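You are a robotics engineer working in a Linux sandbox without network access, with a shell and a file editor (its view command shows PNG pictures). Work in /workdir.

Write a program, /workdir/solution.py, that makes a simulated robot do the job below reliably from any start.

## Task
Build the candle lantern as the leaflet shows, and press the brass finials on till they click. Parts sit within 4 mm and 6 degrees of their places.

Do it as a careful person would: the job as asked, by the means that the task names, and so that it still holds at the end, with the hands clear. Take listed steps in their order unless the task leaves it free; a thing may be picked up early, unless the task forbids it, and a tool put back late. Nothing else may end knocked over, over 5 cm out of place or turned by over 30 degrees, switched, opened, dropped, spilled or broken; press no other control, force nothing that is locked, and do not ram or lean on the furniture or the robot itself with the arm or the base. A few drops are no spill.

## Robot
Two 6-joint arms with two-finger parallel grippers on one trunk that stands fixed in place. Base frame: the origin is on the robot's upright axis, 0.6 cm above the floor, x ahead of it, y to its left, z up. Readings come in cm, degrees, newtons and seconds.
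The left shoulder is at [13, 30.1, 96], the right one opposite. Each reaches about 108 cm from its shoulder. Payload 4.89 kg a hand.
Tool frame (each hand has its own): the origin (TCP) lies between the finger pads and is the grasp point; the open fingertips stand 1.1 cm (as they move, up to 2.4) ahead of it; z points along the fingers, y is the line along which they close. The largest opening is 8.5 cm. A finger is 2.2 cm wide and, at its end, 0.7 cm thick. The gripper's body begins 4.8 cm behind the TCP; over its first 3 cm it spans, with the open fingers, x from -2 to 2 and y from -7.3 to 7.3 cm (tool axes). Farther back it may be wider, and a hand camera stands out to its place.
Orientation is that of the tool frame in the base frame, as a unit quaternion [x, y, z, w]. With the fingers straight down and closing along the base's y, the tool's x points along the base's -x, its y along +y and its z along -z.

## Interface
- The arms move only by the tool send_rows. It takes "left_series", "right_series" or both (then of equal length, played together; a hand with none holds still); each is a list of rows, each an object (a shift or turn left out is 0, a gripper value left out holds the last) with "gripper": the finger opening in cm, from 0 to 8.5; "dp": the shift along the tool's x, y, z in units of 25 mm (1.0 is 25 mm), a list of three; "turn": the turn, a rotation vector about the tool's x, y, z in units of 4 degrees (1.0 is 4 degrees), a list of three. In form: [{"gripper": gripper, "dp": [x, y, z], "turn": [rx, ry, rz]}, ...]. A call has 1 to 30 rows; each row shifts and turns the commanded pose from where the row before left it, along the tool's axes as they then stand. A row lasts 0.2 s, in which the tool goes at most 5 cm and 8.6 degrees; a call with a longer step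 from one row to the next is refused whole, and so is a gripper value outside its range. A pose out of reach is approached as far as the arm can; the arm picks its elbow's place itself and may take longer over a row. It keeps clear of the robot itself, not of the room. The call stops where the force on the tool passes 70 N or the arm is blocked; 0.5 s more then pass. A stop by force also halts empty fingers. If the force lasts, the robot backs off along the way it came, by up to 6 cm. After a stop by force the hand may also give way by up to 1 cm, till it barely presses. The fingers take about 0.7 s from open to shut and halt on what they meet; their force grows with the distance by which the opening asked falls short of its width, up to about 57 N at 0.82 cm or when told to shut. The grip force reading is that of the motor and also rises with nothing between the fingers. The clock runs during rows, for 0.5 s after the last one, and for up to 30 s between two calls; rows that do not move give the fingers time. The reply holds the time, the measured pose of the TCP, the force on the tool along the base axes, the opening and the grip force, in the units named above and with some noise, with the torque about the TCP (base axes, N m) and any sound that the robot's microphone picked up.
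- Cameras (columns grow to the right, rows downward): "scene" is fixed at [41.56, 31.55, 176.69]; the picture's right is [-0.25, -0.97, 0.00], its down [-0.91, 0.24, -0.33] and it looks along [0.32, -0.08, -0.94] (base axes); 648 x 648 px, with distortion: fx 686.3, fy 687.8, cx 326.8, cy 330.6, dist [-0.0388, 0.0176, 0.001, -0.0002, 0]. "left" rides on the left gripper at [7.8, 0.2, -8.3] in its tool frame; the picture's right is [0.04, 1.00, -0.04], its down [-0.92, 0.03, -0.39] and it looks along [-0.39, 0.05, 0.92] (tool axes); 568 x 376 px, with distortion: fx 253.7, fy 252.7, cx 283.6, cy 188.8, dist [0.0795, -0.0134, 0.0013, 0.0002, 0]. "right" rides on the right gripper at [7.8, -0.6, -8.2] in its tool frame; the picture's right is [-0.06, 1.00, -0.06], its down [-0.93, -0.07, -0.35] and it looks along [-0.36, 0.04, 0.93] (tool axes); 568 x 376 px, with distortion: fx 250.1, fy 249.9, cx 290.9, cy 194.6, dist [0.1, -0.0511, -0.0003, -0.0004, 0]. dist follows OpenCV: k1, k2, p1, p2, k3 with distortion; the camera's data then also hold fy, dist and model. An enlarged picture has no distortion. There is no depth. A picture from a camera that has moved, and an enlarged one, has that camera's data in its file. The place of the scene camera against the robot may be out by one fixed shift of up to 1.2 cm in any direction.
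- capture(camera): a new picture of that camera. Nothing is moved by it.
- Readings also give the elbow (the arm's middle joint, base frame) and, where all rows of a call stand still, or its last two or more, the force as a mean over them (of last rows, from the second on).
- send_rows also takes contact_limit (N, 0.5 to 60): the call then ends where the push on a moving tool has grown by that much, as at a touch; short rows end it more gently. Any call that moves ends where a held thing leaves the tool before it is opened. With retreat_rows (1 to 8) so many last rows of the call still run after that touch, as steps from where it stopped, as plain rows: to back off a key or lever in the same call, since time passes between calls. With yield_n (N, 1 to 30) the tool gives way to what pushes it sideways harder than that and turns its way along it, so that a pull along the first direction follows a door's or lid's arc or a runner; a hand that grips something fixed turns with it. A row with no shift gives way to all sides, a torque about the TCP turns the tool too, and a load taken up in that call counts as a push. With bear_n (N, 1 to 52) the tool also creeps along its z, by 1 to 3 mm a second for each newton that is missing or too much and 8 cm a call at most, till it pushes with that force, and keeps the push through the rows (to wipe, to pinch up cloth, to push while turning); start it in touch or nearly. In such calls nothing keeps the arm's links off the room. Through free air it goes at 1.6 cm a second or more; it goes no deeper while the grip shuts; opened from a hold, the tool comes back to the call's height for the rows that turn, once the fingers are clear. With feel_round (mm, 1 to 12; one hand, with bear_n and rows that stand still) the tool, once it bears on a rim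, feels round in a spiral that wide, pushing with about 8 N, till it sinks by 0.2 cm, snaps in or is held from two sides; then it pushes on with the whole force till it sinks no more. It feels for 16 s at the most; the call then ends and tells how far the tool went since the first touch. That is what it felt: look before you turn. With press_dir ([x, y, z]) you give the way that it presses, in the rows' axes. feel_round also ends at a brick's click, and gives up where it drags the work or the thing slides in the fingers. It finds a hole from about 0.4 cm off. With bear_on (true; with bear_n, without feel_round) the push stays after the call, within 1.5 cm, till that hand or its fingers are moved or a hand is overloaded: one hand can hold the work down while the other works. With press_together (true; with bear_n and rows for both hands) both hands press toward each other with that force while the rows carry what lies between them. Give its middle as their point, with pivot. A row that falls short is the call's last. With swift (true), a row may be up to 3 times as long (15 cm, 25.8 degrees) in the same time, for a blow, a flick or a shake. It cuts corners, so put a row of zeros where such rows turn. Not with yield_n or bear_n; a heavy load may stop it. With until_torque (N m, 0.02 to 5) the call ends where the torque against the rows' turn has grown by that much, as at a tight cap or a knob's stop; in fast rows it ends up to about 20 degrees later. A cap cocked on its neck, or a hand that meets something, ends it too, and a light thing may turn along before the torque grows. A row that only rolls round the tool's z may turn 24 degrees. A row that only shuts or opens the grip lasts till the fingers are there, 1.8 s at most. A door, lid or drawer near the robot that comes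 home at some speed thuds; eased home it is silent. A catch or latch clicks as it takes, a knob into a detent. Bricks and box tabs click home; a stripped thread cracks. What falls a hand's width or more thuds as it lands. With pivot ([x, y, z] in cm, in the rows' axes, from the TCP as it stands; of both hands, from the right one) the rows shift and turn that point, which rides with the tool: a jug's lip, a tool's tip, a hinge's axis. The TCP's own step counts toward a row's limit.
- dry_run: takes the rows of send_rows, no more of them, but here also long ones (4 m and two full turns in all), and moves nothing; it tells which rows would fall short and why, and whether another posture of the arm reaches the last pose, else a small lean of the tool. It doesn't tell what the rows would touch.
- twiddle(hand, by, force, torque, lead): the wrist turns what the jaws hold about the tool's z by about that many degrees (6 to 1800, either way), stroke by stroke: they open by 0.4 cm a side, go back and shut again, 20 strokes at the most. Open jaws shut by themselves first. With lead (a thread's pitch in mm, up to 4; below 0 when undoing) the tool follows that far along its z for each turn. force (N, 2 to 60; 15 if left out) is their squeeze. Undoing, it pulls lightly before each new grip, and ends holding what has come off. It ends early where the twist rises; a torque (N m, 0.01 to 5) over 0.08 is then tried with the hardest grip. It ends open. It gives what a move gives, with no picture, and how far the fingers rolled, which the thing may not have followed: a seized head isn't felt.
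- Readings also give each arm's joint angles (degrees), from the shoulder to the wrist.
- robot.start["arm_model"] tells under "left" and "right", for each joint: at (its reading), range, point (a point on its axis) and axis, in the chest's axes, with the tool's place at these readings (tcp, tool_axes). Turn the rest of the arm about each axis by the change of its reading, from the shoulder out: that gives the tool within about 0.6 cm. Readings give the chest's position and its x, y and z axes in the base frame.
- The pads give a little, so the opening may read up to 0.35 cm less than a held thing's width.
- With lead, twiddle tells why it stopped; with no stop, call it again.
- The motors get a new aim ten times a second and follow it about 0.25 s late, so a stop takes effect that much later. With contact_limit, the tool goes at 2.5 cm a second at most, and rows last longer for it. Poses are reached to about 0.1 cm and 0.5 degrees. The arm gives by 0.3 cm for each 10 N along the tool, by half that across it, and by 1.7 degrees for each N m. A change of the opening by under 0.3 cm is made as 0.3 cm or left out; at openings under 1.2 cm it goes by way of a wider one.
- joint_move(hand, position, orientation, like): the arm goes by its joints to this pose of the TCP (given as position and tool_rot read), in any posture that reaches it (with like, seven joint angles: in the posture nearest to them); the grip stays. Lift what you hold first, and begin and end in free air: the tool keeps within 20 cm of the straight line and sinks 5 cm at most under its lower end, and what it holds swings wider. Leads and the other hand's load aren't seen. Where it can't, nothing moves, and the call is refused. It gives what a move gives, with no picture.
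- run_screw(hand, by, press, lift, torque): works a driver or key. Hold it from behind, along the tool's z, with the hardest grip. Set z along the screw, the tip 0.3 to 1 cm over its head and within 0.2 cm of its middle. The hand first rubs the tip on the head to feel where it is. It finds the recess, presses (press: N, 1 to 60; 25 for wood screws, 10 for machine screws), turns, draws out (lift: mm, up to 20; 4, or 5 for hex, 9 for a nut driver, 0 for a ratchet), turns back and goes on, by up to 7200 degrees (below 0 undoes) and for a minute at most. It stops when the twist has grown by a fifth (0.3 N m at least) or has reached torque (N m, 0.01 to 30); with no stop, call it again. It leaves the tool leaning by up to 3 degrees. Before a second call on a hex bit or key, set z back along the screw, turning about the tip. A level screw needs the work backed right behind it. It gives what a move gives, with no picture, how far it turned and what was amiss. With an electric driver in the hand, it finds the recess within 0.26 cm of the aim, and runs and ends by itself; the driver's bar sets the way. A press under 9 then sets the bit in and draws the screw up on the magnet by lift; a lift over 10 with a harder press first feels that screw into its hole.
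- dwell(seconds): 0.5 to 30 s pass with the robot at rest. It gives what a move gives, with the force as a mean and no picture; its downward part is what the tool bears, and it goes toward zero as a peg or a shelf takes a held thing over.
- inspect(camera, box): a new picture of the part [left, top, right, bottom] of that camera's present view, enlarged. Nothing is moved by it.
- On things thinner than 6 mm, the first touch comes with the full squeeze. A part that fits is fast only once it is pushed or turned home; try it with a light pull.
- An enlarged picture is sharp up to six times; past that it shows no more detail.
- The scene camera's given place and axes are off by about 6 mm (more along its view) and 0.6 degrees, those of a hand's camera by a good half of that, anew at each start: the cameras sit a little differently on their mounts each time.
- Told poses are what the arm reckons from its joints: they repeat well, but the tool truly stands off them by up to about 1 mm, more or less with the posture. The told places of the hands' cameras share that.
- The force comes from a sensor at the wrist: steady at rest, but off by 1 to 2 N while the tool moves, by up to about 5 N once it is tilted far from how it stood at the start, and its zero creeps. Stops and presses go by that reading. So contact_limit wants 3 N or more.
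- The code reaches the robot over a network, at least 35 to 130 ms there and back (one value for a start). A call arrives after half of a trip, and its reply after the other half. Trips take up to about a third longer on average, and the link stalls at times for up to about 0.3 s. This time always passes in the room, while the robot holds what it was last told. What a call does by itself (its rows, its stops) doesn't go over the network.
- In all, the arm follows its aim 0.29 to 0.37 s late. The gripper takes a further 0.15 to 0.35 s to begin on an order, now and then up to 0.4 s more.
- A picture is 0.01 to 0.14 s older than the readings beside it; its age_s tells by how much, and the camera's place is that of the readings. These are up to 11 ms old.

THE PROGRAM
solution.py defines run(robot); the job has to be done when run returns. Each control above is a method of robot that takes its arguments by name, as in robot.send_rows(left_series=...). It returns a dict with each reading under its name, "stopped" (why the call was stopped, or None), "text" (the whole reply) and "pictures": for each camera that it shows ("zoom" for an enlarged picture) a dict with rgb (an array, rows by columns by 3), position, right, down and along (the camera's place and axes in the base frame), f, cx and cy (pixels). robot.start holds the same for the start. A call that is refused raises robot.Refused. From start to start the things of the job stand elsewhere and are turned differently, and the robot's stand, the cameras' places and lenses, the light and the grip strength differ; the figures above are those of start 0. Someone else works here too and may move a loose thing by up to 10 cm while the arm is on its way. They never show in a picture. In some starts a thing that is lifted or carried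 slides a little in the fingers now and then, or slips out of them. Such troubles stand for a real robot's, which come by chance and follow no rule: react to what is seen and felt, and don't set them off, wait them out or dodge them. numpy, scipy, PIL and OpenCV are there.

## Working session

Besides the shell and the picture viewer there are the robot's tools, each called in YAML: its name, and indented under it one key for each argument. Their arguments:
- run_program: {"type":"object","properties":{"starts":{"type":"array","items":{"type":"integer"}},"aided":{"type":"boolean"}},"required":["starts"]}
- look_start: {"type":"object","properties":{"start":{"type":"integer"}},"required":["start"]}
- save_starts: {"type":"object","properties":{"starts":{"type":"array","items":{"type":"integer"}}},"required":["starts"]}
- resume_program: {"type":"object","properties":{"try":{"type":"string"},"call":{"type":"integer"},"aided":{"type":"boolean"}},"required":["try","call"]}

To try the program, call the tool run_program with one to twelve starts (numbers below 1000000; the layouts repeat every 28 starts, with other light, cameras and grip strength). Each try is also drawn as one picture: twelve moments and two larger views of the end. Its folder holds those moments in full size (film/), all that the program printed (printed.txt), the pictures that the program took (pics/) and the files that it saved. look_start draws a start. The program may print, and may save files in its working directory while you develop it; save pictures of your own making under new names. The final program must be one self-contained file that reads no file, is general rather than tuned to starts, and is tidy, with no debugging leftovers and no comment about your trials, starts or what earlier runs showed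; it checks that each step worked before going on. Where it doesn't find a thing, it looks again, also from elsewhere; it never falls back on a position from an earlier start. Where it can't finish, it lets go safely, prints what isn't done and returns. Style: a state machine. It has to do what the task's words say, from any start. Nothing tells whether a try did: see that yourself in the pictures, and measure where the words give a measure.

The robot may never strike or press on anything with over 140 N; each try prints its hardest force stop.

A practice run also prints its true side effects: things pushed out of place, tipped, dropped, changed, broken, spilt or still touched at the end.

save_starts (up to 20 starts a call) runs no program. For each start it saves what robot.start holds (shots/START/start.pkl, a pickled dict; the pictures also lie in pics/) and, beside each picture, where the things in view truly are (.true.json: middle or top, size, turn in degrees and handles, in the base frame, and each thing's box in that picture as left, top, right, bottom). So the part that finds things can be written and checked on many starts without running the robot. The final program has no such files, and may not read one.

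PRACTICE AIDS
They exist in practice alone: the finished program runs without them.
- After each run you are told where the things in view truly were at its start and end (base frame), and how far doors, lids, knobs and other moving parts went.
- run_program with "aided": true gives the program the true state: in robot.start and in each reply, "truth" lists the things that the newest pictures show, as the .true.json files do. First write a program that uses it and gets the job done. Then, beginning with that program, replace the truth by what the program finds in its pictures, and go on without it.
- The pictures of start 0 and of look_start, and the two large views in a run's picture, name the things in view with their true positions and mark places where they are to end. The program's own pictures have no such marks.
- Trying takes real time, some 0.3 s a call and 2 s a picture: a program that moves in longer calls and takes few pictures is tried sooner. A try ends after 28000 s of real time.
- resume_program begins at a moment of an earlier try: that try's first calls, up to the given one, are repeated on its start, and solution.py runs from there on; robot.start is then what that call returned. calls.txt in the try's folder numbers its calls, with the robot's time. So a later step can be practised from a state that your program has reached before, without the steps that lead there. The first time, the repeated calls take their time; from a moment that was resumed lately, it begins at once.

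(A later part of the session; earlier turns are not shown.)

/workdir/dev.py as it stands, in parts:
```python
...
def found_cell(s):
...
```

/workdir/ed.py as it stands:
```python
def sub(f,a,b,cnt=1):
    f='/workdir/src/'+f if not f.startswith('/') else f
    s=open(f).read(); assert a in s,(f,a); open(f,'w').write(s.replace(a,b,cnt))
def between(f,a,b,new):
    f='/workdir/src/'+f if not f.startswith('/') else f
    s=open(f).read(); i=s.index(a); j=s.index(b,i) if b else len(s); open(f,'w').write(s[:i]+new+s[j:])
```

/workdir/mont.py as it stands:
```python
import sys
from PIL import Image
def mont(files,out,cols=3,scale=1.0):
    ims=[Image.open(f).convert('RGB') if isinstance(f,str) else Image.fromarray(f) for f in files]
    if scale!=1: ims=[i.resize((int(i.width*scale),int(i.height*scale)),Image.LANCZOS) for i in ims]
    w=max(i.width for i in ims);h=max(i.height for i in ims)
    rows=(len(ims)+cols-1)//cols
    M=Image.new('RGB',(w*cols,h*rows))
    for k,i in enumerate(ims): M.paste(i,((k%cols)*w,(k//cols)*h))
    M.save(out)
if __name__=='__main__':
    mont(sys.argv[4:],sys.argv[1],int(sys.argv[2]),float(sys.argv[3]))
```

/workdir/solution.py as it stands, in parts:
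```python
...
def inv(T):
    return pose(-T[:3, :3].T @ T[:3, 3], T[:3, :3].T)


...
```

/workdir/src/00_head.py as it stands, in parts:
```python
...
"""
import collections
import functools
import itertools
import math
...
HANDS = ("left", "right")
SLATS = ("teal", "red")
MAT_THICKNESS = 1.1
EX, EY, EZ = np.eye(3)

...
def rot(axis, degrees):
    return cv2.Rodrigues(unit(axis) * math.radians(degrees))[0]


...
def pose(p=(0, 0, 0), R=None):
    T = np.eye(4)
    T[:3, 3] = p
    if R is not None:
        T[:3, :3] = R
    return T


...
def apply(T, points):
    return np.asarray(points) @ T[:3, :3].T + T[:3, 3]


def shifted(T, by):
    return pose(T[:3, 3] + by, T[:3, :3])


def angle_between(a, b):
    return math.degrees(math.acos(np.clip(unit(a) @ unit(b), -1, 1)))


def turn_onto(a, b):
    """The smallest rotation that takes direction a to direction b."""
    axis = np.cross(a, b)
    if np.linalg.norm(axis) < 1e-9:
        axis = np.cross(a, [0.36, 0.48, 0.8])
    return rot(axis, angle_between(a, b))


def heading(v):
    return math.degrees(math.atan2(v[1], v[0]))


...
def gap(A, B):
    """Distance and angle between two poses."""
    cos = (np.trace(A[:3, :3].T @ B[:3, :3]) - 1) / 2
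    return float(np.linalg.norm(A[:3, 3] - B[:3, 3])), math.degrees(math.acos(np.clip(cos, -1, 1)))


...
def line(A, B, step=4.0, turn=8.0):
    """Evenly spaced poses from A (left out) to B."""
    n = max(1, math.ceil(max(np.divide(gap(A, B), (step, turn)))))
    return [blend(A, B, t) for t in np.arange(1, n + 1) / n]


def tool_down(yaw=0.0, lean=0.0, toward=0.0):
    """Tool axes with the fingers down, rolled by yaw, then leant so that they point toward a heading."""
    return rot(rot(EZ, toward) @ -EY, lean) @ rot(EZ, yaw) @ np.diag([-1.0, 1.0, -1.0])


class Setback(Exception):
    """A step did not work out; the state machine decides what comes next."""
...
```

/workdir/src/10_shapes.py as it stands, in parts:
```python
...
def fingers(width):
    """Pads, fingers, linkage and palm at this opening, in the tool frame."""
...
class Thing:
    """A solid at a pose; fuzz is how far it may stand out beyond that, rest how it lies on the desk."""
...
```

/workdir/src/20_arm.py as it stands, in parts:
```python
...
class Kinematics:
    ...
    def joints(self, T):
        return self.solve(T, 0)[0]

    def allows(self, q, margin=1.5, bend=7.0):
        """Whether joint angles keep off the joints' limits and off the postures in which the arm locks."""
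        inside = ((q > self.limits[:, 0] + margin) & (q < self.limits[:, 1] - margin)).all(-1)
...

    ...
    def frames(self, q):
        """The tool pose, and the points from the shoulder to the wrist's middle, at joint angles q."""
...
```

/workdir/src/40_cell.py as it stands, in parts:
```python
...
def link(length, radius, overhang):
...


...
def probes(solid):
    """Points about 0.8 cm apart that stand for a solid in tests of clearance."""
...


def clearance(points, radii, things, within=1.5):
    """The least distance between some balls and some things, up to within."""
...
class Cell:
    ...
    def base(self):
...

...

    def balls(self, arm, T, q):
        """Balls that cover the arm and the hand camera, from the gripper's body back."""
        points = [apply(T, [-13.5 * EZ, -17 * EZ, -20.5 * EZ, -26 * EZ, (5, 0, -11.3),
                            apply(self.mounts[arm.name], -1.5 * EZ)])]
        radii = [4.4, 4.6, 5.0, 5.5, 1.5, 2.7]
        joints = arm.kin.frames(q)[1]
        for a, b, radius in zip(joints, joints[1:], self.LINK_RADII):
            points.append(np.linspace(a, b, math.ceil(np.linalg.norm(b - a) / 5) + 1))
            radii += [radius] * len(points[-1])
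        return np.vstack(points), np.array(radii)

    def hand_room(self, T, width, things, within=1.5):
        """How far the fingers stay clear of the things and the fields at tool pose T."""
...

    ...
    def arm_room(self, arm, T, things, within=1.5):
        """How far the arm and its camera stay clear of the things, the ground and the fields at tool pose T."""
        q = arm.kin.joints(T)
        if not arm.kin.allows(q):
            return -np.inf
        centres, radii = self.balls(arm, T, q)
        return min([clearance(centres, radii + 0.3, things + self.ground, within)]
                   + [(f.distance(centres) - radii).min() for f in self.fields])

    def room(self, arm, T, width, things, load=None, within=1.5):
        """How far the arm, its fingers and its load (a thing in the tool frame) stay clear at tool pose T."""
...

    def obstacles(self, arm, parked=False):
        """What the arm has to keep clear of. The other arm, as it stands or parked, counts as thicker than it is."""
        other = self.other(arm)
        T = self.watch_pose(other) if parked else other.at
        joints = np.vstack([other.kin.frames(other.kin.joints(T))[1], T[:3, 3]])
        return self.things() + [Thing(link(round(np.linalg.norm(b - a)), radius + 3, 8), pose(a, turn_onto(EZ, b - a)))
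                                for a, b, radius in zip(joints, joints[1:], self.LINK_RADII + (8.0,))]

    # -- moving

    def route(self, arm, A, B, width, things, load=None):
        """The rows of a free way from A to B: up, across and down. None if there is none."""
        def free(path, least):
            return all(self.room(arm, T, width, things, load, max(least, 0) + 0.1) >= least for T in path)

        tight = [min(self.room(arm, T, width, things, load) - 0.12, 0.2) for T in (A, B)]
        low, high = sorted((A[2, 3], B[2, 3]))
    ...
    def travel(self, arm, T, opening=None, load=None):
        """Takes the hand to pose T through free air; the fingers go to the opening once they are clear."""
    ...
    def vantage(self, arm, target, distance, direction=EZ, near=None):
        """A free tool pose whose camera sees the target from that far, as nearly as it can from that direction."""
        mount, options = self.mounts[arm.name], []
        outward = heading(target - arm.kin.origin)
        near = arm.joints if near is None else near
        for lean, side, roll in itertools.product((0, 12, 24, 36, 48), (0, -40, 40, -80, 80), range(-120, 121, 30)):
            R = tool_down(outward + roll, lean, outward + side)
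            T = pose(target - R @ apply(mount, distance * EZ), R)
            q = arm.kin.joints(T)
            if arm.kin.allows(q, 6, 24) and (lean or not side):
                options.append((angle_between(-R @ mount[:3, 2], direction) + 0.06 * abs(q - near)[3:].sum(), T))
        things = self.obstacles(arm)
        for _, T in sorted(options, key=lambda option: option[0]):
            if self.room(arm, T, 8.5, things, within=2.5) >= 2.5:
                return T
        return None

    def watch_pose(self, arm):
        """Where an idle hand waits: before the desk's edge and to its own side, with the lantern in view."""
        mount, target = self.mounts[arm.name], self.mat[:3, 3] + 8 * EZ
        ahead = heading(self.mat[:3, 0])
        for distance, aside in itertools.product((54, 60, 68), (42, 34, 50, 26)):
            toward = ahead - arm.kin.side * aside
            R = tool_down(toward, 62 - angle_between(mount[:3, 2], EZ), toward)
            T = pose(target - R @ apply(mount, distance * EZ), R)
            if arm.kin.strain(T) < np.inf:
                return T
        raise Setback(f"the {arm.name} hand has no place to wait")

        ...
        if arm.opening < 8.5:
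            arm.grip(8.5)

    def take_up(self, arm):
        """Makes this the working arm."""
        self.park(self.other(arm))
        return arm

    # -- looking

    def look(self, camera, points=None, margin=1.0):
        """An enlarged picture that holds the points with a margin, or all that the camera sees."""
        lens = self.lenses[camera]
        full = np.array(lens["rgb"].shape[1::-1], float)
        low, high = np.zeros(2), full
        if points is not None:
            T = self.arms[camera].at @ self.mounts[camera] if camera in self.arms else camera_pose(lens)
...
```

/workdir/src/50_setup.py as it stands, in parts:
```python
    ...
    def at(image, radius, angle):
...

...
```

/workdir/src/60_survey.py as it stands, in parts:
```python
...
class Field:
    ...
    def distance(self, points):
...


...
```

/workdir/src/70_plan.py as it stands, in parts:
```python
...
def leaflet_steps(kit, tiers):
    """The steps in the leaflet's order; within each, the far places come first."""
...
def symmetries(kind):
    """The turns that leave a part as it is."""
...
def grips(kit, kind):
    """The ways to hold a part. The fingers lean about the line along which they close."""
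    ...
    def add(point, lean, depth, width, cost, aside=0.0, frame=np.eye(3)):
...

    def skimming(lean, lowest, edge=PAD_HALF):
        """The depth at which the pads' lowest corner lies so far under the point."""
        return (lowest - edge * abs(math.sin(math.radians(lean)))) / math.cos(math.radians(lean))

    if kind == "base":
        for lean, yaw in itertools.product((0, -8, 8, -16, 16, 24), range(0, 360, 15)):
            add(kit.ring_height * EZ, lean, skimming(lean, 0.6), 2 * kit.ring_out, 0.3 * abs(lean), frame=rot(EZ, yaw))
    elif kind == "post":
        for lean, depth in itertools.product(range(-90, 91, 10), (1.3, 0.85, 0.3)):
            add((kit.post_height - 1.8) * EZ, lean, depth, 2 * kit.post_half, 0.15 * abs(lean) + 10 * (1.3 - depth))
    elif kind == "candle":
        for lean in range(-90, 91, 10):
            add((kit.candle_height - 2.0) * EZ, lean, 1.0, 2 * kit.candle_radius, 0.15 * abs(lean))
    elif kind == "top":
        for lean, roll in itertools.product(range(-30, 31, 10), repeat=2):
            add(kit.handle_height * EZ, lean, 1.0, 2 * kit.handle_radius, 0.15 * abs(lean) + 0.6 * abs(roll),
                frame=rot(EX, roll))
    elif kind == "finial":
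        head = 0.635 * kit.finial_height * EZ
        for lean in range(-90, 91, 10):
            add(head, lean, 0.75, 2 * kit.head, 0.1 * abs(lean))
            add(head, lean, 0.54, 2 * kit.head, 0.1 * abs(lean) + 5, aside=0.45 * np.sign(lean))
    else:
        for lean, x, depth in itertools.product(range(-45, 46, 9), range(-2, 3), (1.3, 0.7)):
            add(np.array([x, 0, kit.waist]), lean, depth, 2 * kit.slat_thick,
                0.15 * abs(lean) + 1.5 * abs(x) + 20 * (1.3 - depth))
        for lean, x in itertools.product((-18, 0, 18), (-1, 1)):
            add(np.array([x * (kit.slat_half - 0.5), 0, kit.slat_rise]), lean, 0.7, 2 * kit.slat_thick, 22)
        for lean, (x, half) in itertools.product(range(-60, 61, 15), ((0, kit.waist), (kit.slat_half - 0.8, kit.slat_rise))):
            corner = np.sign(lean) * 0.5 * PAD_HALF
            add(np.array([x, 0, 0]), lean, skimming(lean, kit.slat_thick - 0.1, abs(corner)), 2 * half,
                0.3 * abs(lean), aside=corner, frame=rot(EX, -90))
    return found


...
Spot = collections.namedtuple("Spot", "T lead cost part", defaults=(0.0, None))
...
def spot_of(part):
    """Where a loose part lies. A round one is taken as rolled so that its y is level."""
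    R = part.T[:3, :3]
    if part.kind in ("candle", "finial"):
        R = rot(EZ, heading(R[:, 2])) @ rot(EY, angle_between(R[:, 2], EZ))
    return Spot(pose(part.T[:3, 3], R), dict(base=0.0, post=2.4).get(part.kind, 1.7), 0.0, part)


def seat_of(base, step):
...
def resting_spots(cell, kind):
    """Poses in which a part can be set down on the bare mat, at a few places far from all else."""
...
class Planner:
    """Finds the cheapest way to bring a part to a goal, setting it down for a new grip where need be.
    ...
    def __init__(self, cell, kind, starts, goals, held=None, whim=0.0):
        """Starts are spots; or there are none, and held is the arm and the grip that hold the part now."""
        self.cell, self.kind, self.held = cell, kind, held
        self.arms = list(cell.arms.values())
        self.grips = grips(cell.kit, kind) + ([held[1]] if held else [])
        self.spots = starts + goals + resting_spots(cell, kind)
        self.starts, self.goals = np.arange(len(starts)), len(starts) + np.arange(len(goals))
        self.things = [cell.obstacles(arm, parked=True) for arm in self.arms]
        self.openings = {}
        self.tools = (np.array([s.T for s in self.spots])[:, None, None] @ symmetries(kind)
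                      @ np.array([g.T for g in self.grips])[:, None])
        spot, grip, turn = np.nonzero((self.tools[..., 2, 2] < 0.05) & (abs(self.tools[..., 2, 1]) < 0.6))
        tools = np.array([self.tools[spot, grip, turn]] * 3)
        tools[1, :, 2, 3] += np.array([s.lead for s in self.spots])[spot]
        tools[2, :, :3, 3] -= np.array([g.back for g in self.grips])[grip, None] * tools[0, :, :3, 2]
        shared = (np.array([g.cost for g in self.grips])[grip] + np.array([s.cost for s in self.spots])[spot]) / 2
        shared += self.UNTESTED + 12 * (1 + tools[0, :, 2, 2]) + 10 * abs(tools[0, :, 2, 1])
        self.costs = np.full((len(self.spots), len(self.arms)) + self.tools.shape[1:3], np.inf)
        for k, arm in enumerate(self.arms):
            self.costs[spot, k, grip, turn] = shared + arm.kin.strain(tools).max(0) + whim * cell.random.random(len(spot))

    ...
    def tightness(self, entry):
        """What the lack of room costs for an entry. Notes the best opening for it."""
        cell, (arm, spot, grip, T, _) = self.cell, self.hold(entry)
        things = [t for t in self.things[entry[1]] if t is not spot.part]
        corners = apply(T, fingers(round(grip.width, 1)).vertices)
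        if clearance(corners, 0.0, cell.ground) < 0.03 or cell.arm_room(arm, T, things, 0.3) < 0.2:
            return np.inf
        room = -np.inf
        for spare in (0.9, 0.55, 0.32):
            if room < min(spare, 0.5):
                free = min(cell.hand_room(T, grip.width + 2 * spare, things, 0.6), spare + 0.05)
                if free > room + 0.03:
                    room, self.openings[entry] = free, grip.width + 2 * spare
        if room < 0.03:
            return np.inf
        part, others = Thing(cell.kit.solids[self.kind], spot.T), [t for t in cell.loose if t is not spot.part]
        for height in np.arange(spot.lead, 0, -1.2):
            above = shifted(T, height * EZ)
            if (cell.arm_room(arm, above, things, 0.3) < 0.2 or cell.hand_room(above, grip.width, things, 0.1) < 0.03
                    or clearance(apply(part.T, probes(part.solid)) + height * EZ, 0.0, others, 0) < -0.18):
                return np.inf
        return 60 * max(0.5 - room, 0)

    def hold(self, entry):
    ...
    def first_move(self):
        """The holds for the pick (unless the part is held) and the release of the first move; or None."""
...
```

```bash
cd /workdir && python3 - <<'EOF'
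exec(open('ed.py').read())
f='70_plan.py'
sub(f,'aside=0.45 * np.sign(lean))','aside=-0.45 * np.sign(lean))')
sub(f,'itertools.product(range(-30, 31, 10), repeat=2)','itertools.product(range(-40, 41, 10), range(-30, 31, 10))')
EOF
cat > tmp/why.py <<'EOF'
from dev import *
def why(P,cell):
    C=collections.Counter()
    for entry in P.tested:
        arm,spot,grip,T,_=P.hold(entry)
        things=[t for t in P.things[entry[1]] if t is not spot.part]
        tag='start%d'%entry[0] if spot.part else 'goal' if entry[0] in P.goals else 'stage'
        if clearance(apply(T,fingers(round(grip.width,1)).vertices),0.0,cell.ground)<.03: r='ground'
        elif cell.arm_room(arm,T,things,.3)<.2:
            c,rad=cell.balls(arm,T,arm.kin.joints(T));r='arm:'+','.join([t.kind or 'X' for t in things+cell.ground if clearance(c,rad+.3,[t])<.2]+['F%d'%i for i,f in enumerate(cell.fields) if (f.distance(c)-rad).min()<.2])
        elif cell.hand_room(T,grip.width+.64,things)<.03:
            F=cell.fields;cell.fields=[];r='hand:'+','.join([t.kind for t in things if cell.hand_room(T,grip.width+.64,[t])<.03]);cell.fields=F
        elif P.tightness(entry)==np.inf: r='lift'
        elif P.costs[entry]==np.inf: r='route'
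        else: r='ok'
        C[tag,arm.name[0],r]+=1
    print(sorted(C.items()))
if __name__=='__main__':
  for a in sys.argv[1:]:
    s,kind=a.split(':');cell,tiers=found_cell(int(s))
    for step in leaflet_steps(cell.kit,tiers):
        if step.kind==kind: break
        p=[p for p in cell.loose if p.kind==step.kind][0];cell.loose.remove(p);p.T=cell.base.T@step.seat;cell.built.append(p)
    step=[x for x in leaflet_steps(cell.kit,tiers) if x.kind==kind][-1]
    for p in [p for p in cell.loose if p.kind==kind]:
        P=Planner(cell,kind,[spot_of(p)],[seat_of(cell.base.T,step)]);mv=P.first_move()
        print(a,apply(inv(cell.mat),p.middle).round(1),mv and (round(P.total),len(P.way)//2),len(P.spots))
        if not mv: why(P,cell)
EOF
./py tmp/why.py 0:finial 1:finial 10:finial 11:top 15:candle 8:teal 37:red
```

```text
0:finial [-7.6 10.4  1. ] None 80
[(('start0', 'l', 'arm:post,post,red,top'), 1), (('start0', 'l', 'arm:post,top'), 1), (('start0', 'l', 'arm:top'), 2), (('start0', 'l', 'ground'), 54), (('start0', 'l', 'hand:post,top'), 1), (('start0', 'l', 'hand:top'), 1), (('start0', 'r', 'ground'), 4)]
0:finial [-2.3 15.6  1. ] (79, 1) 80
0:finial [-20.   15.8   1. ] (78, 1) 80
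0:finial [-14.8   4.2   1. ] (84, 1) 80
1:finial [-12.    9.5   1. ] (102, 1) 80
1:finial [-6.1 19.8  1. ] (127, 1) 80
1:finial [-20.2  21.1   1. ] (76, 1) 80
1:finial [-8.9 -3.8  1. ] None 80
[(('start0', 'l', 'arm:X'), 1), (('start0', 'l', 'arm:X,X'), 1), (('start0', 'l', 'arm:finial,X,X'), 3), (('start0', 'l', 'arm:post,post,red,top'), 2), (('start0', 'l', 'arm:post,top'), 7), (('start0', 'l', 'arm:top'), 6), (('start0', 'l', 'ground'), 148), (('start0', 'l', 'hand:base'), 1), (('start0', 'l', 'hand:base,post'), 2), (('start0', 'l', 'hand:base,post,red'), 2), (('start0', 'l', 'hand:base,post,teal,red,top'), 1), (('start0', 'l', 'hand:base,red,top'), 2), (('start0', 'r', 'arm:post,top'), 4), (('start0', 'r', 'ground'), 46), (('start0', 'r', 'hand:base,red,top'), 2)]
10:finial [-3.3  8.8  1. ] None 80
[(('start0', 'l', 'arm:base,post,post,teal,red,red,red,top'), 1), (('start0', 'l', 'arm:base,post,teal,red,red,top,X'), 1), (('start0', 'l', 'arm:base,post,teal,teal,red,red,top,X,X'), 2), (('start0', 'l', 'arm:post,post,red,red,red,top'), 1), (('start0', 'l', 'arm:post,post,red,red,top'), 1), (('start0', 'l', 'arm:post,post,red,top'), 2), (('start0', 'l', 'arm:post,post,teal,red,red,top'), 2), (('start0', 'l', 'arm:post,post,teal,teal,red,red,red,top'), 1), (('start0', 'l', 'arm:post,post,teal,teal,red,red,top'), 1), (('start0', 'l', 'arm:post,red,red,top'), 1), (('start0', 'l', 'arm:post,red,top'), 2), (('start0', 'l', 'arm:post,top'), 3), (('start0', 'l', 'arm:top'), 2), (('start0', 'l', 'ground'), 112), (('start0', 'r', 'arm:base,post,post,teal,red,red,red,top'), 1), (('start0', 'r', 'arm:base,post,teal,red,red,top,X'), 1), (('start0', 'r', 'arm:base,post,teal,teal,red,red,X,X,F0'), 1), (('start0', 'r', 'arm:base,post,teal,teal,red,red,top,X,X'), 1), (('start0', 'r', 'arm:base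,post,teal,teal,red,red,top,X,X,F0'), 2), (('start0', 'r', 'arm:post,post,red,red,red,top'), 1), (('start0', 'r', 'arm:post,post,red,red,top'), 1), (('start0', 'r', 'arm:post,post,teal,red,red,top'), 1), (('start0', 'r', 'arm:post,post,teal,teal,red,red,top'), 1), (('start0', 'r', 'arm:post,post,teal,teal,red,red,top,X,X,F0'), 1), (('start0', 'r', 'arm:post,red,red,top'), 1), (('start0', 'r', 'ground'), 112)]
10:finial [-18.7   5.4   1.1] (82, 1) 80
10:finial [-10.3  12.3   1. ] (86, 1) 80
10:finial [ 9.2 23.1  1. ] (110, 1) 80
11:top [-13.1 -14.1   4.4] None 2
[(('goal', 'l', 'arm:X'), 2), (('goal', 'l', 'ok'), 31), (('start0', 'l', 'arm:X'), 74), (('start0', 'l', 'arm:post'), 3), (('start0', 'l', 'arm:post,red,red,teal,teal'), 1), (('start0', 'l', 'arm:post,teal'), 2), (('start0', 'l', 'arm:post,teal,teal'), 11), (('start0', 'l', 'route'), 31)]
15:candle [17.3 26.9  1.2] None 80
[(('start0', 'l', 'arm:leaflet'), 2), (('start0', 'l', 'ground'), 2), (('start0', 'l', 'hand:leaflet'), 1), (('start0', 'l', 'lift'), 1)]
8:teal [ -3.7 -27.8   2.2] (151, 2) 74
8:teal [ -7.  -29.7   2.3] None 74
[(('start0', 'l', 'arm:X'), 166), (('start0', 'l', 'hand:teal'), 54), (('start0', 'r', 'hand:teal'), 110)]
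8:teal [-8.9 26.9  2.2] (77, 1) 74
8:teal [ -8.9 -29.9   2.2] None 74
[(('start0', 'l', 'arm:X'), 185), (('start0', 'l', 'arm:top,X'), 1), (('start0', 'l', 'hand:teal'), 46), (('start0', 'r', 'hand:teal'), 122)]
37:red [  1.8 -30.1   2.2] None 74
[(('start0', 'l', 'hand:red'), 10), (('start0', 'r', 'hand:red'), 212)]
37:red [ -0.2 -29.9   2.2] None 74
[(('start0', 'l', 'hand:red'), 32), (('start0', 'r', 'hand:red'), 212)]
37:red [-12.1 -29.7   2.2] (68, 1) 74
37:red [-12.5  27.    2.3] (63, 1) 74
```

```bash
cd /workdir && python3 - <<'EOF'
exec(open('ed.py').read())
sub('00_head.py','import collections\n','import collections\nimport enum\n')
sub('00_head.py','SLATS = ("teal", "red")\n','SLATS = ("teal", "red")\nROUND = ("candle", "finial")\n')
f='70_plan.py'
between(f,'    elif kind == "post":','    elif kind == "top"','''    elif kind == "post":
        for lean, depth in itertools.product(range(-130, 131, 10), (1.3, 0.85, 0.3)):
            add((kit.post_height - 1.8) * EZ, lean, depth, 2 * kit.post_half, 0.15 * abs(lean) + 10 * (1.3 - depth))
        for lean, depth in itertools.product((-120, -105, -90, -75, -60, 60, 75, 90, 105, 120), (0.85, 0.5)):
            add(2.5 * EZ, lean, depth, 2 * kit.post_half, 30 - 10 * depth)
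    elif kind == "candle":
        for lean, below in itertools.product(range(-130, 131, 10), (2.0, 5.0)):
            if below < 3 or abs(lean) > 55:
                add((kit.candle_height - below) * EZ, lean, 1.0, 2 * kit.candle_radius, 0.15 * abs(lean) + below)
''')
between(f,'        for lean in range(-90, 91, 10):\n            add(head','        for lean, x in itertools','''        for lean in range(-130, 131, 10):
            add(head, lean, 0.75, 2 * kit.head, 0.1 * abs(lean))
            add(head, lean, 0.54, 2 * kit.head, 0.1 * abs(lean) + 5, aside=0.45 * np.sign(lean * (abs(lean) - 90)))
        for depth, aside in ((0.8, 0), (0.54, 0.45), (0.54, -0.45)):
            add(kit.finial_height / 2 * EZ, 0, depth, kit.finial_height, 30, aside, rot(EX, 90))
    else:
        for lean, x, depth in itertools.product(range(-45, 46, 9), range(-2, 3), (1.3, 0.85, 0.5)):
            add(np.array([x, 0, kit.waist]), lean, depth, 2 * kit.slat_thick,
                0.15 * abs(lean) + 1.5 * abs(x) + 20 * (1.3 - depth))
''')
sub(f,'lean, 0.7, 2 * kit.slat_thick, 22)','lean, 0.55, 2 * kit.slat_thick, 26)')
sub(f,'part.kind in ("candle", "finial")','part.kind in ROUND')
sub(f,'        self.things = [cell.obstacles(arm, parked=True) for arm in self.arms]\n','')
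sub(f,'things = [t for t in self.things[entry[1]] if t is not spot.part]','things = cell.things(but=spot.part)')
sub(f,'things = [t for t in self.things[entry[1]] if t is not spot.part]','things = self.cell.things(but=spot.part)')
sub(f,'(0.9, 0.55, 0.32)','(0.9, 0.55, 0.35)')
open('src/'+f,'a').write('''

def lantern_at(kit, base, steps):
    return [Thing(kit.solids[step.kind], base @ step.seat, step.kind) for step in steps]


def base_place(cell, steps):
    """A pose near the base's own at which all slats are within reach, and the loose parts in the way there."""
    kind = steps[5].kind
    entries = np.array([shifted(s.seat, (s.lead + 1) * EZ) for s in steps if s.kind == kind])
    easy = np.array([g.T for g in grips(cell.kit, kind) if g.T[2, 2] < -0.94 and g.cost < 6])
    tools = (entries[:, None, None] @ symmetries(kind)[[0, 3]] @ easy[:, None]).reshape(len(entries), -1, 4, 4)
    start, points, options = cell.base.T, probes(cell.base.solid), []
    for shift, toward, yaw in itertools.product((0, 1.5, 3, 4.2), range(90, 271, 30), (0, -8, 8, -16, 16, -24, 24)):
        T = start @ pose(rot(EZ, toward) @ EX * shift, rot(EZ, yaw))
        strain = np.min([arm.kin.strain(T @ tools).min(1) for arm in cell.arms.values()], axis=0).max()
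        if strain < np.inf:
            if not shift and not yaw:
                return start, []
            swept = np.vstack([apply(P, points) for P in line(start, T, 1.5, 8)])
            in_way = [part for part in cell.loose if clearance(swept, 0.0, [part]) < 0.4]
            options.append((3 * strain + 2 * shift + 0.3 * abs(yaw) + 40 * len(in_way), T, in_way))
    return min(options, key=lambda option: option[0])[1:] if options else (start, [])


def hemmed_in(cell, base, steps):
    """The loose parts that could no longer be picked once the lantern has grown on a base at this pose."""
    ahead = copy.copy(cell)
    for part in cell.loose:
        if np.linalg.norm((part.middle - base[:3, 3])[:2]) < 21:
            turn = [step.kind for step in steps].index(part.kind)
            ahead.built = [cell.base.at(base)] + lantern_at(cell.kit, base, steps[:turn])
            ahead.loose = [other for other in cell.loose if other.kind in [step.kind for step in steps[turn:]]]
            goals = [seat_of(base, step) for step in steps if step.kind == part.kind]
            if Planner(ahead, part.kind, [spot_of(part)], goals).first_move() is None:
                yield part


def move_aside(cell, part, whim=0.0):
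    """The first move that takes a part to a free place well away from the lantern and from where it is."""
    goals = [spot for spot in resting_spots(cell, part.kind)
             if gap(spot.T, cell.base.T)[0] > 16 and gap(spot.T, part.T)[0] > 4]
    return Planner(cell, part.kind, [spot_of(part)], goals, whim=whim).first_move() if goals else None
''')
sub('00_head.py','import enum\n','import copy\nimport enum\n')
f='40_cell.py'
between(f,'    def obstacles(self','    # -- moving','''    def bulk(self, arm, T):
        """The arm with its tool at T, somewhat thicker than it is."""
        joints = np.vstack([arm.kin.frames(arm.kin.joints(T))[1], T[:3, 3]])
        return [Thing(link(round(np.linalg.norm(b - a)), radius + 3, 8), pose(a, turn_onto(EZ, b - a)))
                for a, b, radius in zip(joints, joints[1:], self.LINK_RADII + (8.0,))]

    def obstacles(self, arm):
        return self.things() + self.bulk(self.other(arm), self.other(arm).at)

''')
between(f,'    def watch_pose(self','    # -- looking','''    def watch_poses(self, arm):
        """Where an idle hand can wait: before the desk's edge and to its own side, with the lantern in view."""
        mount, target = self.mounts[arm.name], self.mat[:3, 3] + 8 * EZ
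        for distance, aside in itertools.product((54, 64, 76, 90), (42, 32, 52)):
            toward = heading(self.mat[:3, 0]) - arm.kin.side * aside
            R = tool_down(toward, 55 + distance / 8 - angle_between(mount[:3, 2], EZ), toward)
            T = pose(target - R @ apply(mount, distance * EZ), R)
            if arm.kin.strain(T) < np.inf:
                yield T

    def park(self, arm, work=()):
        """Has a hand wait where it is out of the way of the other, which is going to the poses of its work."""
        other = self.other(arm)
        places = [T for T in self.watch_poses(arm)
                  if all(clearance(*self.balls(other, W), self.bulk(arm, T), 4) >= 4 for W in [other.at, *work])]
        if not places:
            raise Setback(f"the {arm.name} hand has no place to wait")
        if all(gap(arm.at, T)[0] > 3 for T in places[:6]):
            self.travel(arm, places[0], 8.5)

    def take_up(self, arm, work=()):
        """Makes this the working arm."""
        self.park(self.other(arm), work)

''')
sub(f,'def balls(self, arm, T, q):','def balls(self, arm, T):')
sub(f,'        joints = arm.kin.frames(q)[1]\n        for a, b, radius in zip(joints, joints[1:], self.LINK_RADII):\n            points','        joints = arm.kin.frames(arm.kin.joints(T))[1]\n        for a, b, radius in zip(joints, joints[1:], self.LINK_RADII):\n            points')
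sub(f,'''        q = arm.kin.joints(T)
        if not arm.kin.allows(q):
            return -np.inf
        centres, radii = self.balls(arm, T, q)''','''        if not arm.kin.allows(arm.kin.joints(T)):
            return -np.inf
        centres, radii = self.balls(arm, T)''')
sub(f,'''        things = self.obstacles(arm)
        for _, T in sorted(options, key=lambda option: option[0]):
            if self.room(arm, T, 8.5, things, within=2.5) >= 2.5:''','''        for _, T in sorted(options, key=lambda option: option[0]):
            if self.room(arm, T, 8.5, self.things(), within=2.5) >= 2.5:''')
EOF
cat > tmp/plan.py <<'EOF'
from dev import *
def lean(T): return round(angle_between(T[:3,2],-EZ))
def do(mv):
    a,b=mv;p=a.spot.part;p.T=b.spot.T
    return f'{a.arm.name[0].upper()}{lean(a.T)}>{lean(b.T)}'
def sim(s,verbose=False):
    cell,tiers=found_cell(s);out=[];t0=time.time();worst=0;steps=leaflet_steps(cell.kit,tiers);aside=[]
    for k in range(6):
        T,way=base_place(cell,steps)
        p=next(itertools.chain(way,hemmed_in(cell,T,steps)),None)
        if p is not None:
            mv=move_aside(cell,p);out.append('ASIDE-'+p.kind+(do(mv) if mv else 'FAIL'))
            if not mv: break
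        elif T is not cell.base.T:
            out.append('BASE%.1f/%.0f'%gap(T,cell.base.T));mv=Planner(cell,'base',[spot_of(cell.base)],[Spot(T,0.0)]).first_move();out[-1]+=do(mv) if mv else 'FAIL';cell.base.T=T
        else: break
    for step in steps:
        txt=''
        for k in range(6):
            t1=time.time()
            goal=seat_of(cell.base.T,step);parts=[p for p in cell.loose if p.kind==step.kind]
            P=Planner(cell,step.kind,[spot_of(p) for p in parts],[goal]);mv=P.first_move()
            if mv is None:
                d=lambda o:min(np.linalg.norm(o.middle-p.middle) for p in parts)
                for o in sorted([o for o in cell.loose if o not in parts+aside and d(o)<11],key=d):
                    mv=move_aside(cell,o)
                    if mv: aside.append(o);txt+='(aside-'+o.kind+')';break
            worst=max(worst,time.time()-t1)
            if mv is None:
                txt+='FAIL(%s%s)'%('' if np.isfinite(P.costs[P.goals]).any() else 'goal','' if np.isfinite(P.costs[P.starts]).any() else 'start')
                p=parts[0];break
            a,b=mv;p=a.spot.part;txt+=do(mv)
            o=cell.other(a.arm)
            if not [T for T in cell.watch_poses(o) if all(clearance(*cell.balls(a.arm,W),cell.bulk(o,T),4)>=4 for W in (a.T,b.T))]: txt+='NOPARK'
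            if verbose: print(step.kind,txt,round(P.total),len(P.tested),round(time.time()-t1,1),round(a.opening-a.grip.width,1),round(b.opening-a.grip.width,1),a.arm.kin.joints(a.T).round(),a.arm.kin.joints(b.T).round())
            if b.spot is goal: break
        cell.loose.remove(p);p.T=cell.base.T@step.seat;cell.built.append(p)
        if verbose or txt.count('>')!=1 or 'A' in txt: out.append(step.kind[0]+':'+txt)
    print(s,round(time.time()-t0),round(worst),' '.join(out),flush=True)
a=sys.argv[1:]
for s in [int(x) for x in a if x!='v']: sim(s,'v' in a)
EOF
cat > tmp/plan.sh <<'EOF'
(timeout 570 ./py tmp/plan.py 0 1 2 3 4 5 6 7 8 > tmp/o1.txt & timeout 570 ./py tmp/plan.py 37 10 11 12 13 14 15 16 17 > tmp/o2.txt; wait); cat tmp/o1.txt tmp/o2.txt
EOF
bash tmp/plan.sh
```

```text
0 16 3 f:L12>10L10>80
1 50 7 ASIDE-finialL5>0 t:L46>45L72>18 t:R31>60L72>18 t:(aside-red)R6>0R31>60L72>18 t:(aside-red)R10>0(aside-red)L4>0L49>45L72>18 r:R15>75L54>36 r:R15>75L63>27 r:L30>60L45>45 r:L36>60R54>36
2 18 3 f:R2>0L50>40
3 14 2 c:L18>10L70>20
4 13 2 t:R1>0L0>0
5 16 2 f:L43>40R50>40
6 22 4 r:R27>27L0>0 f:L1>0R10>80 f:L10>10L10>80
7 13 4 
8 15 4 
37 21 5 BASE1.5/24L0>0 r:R0>0L0>0
10 27 4 BASE0.0/24L0>0 t:R1>0L0>0 f:L60>0L50>40
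11 16 2 f:L16>0L50>40
12 14 2 f:R11>10R10>80
13 28 4 f:L0>0R60>30 f:L2>0R50>40 f:L14>10R50>40
14 14 2 
15 12 1 c:L18>10L80>10
16 17 2 BASE4.2/24L8>8 r:R1>0L9>9 f:R42>40L40>50
17 13 2 f:FAIL(start)
```

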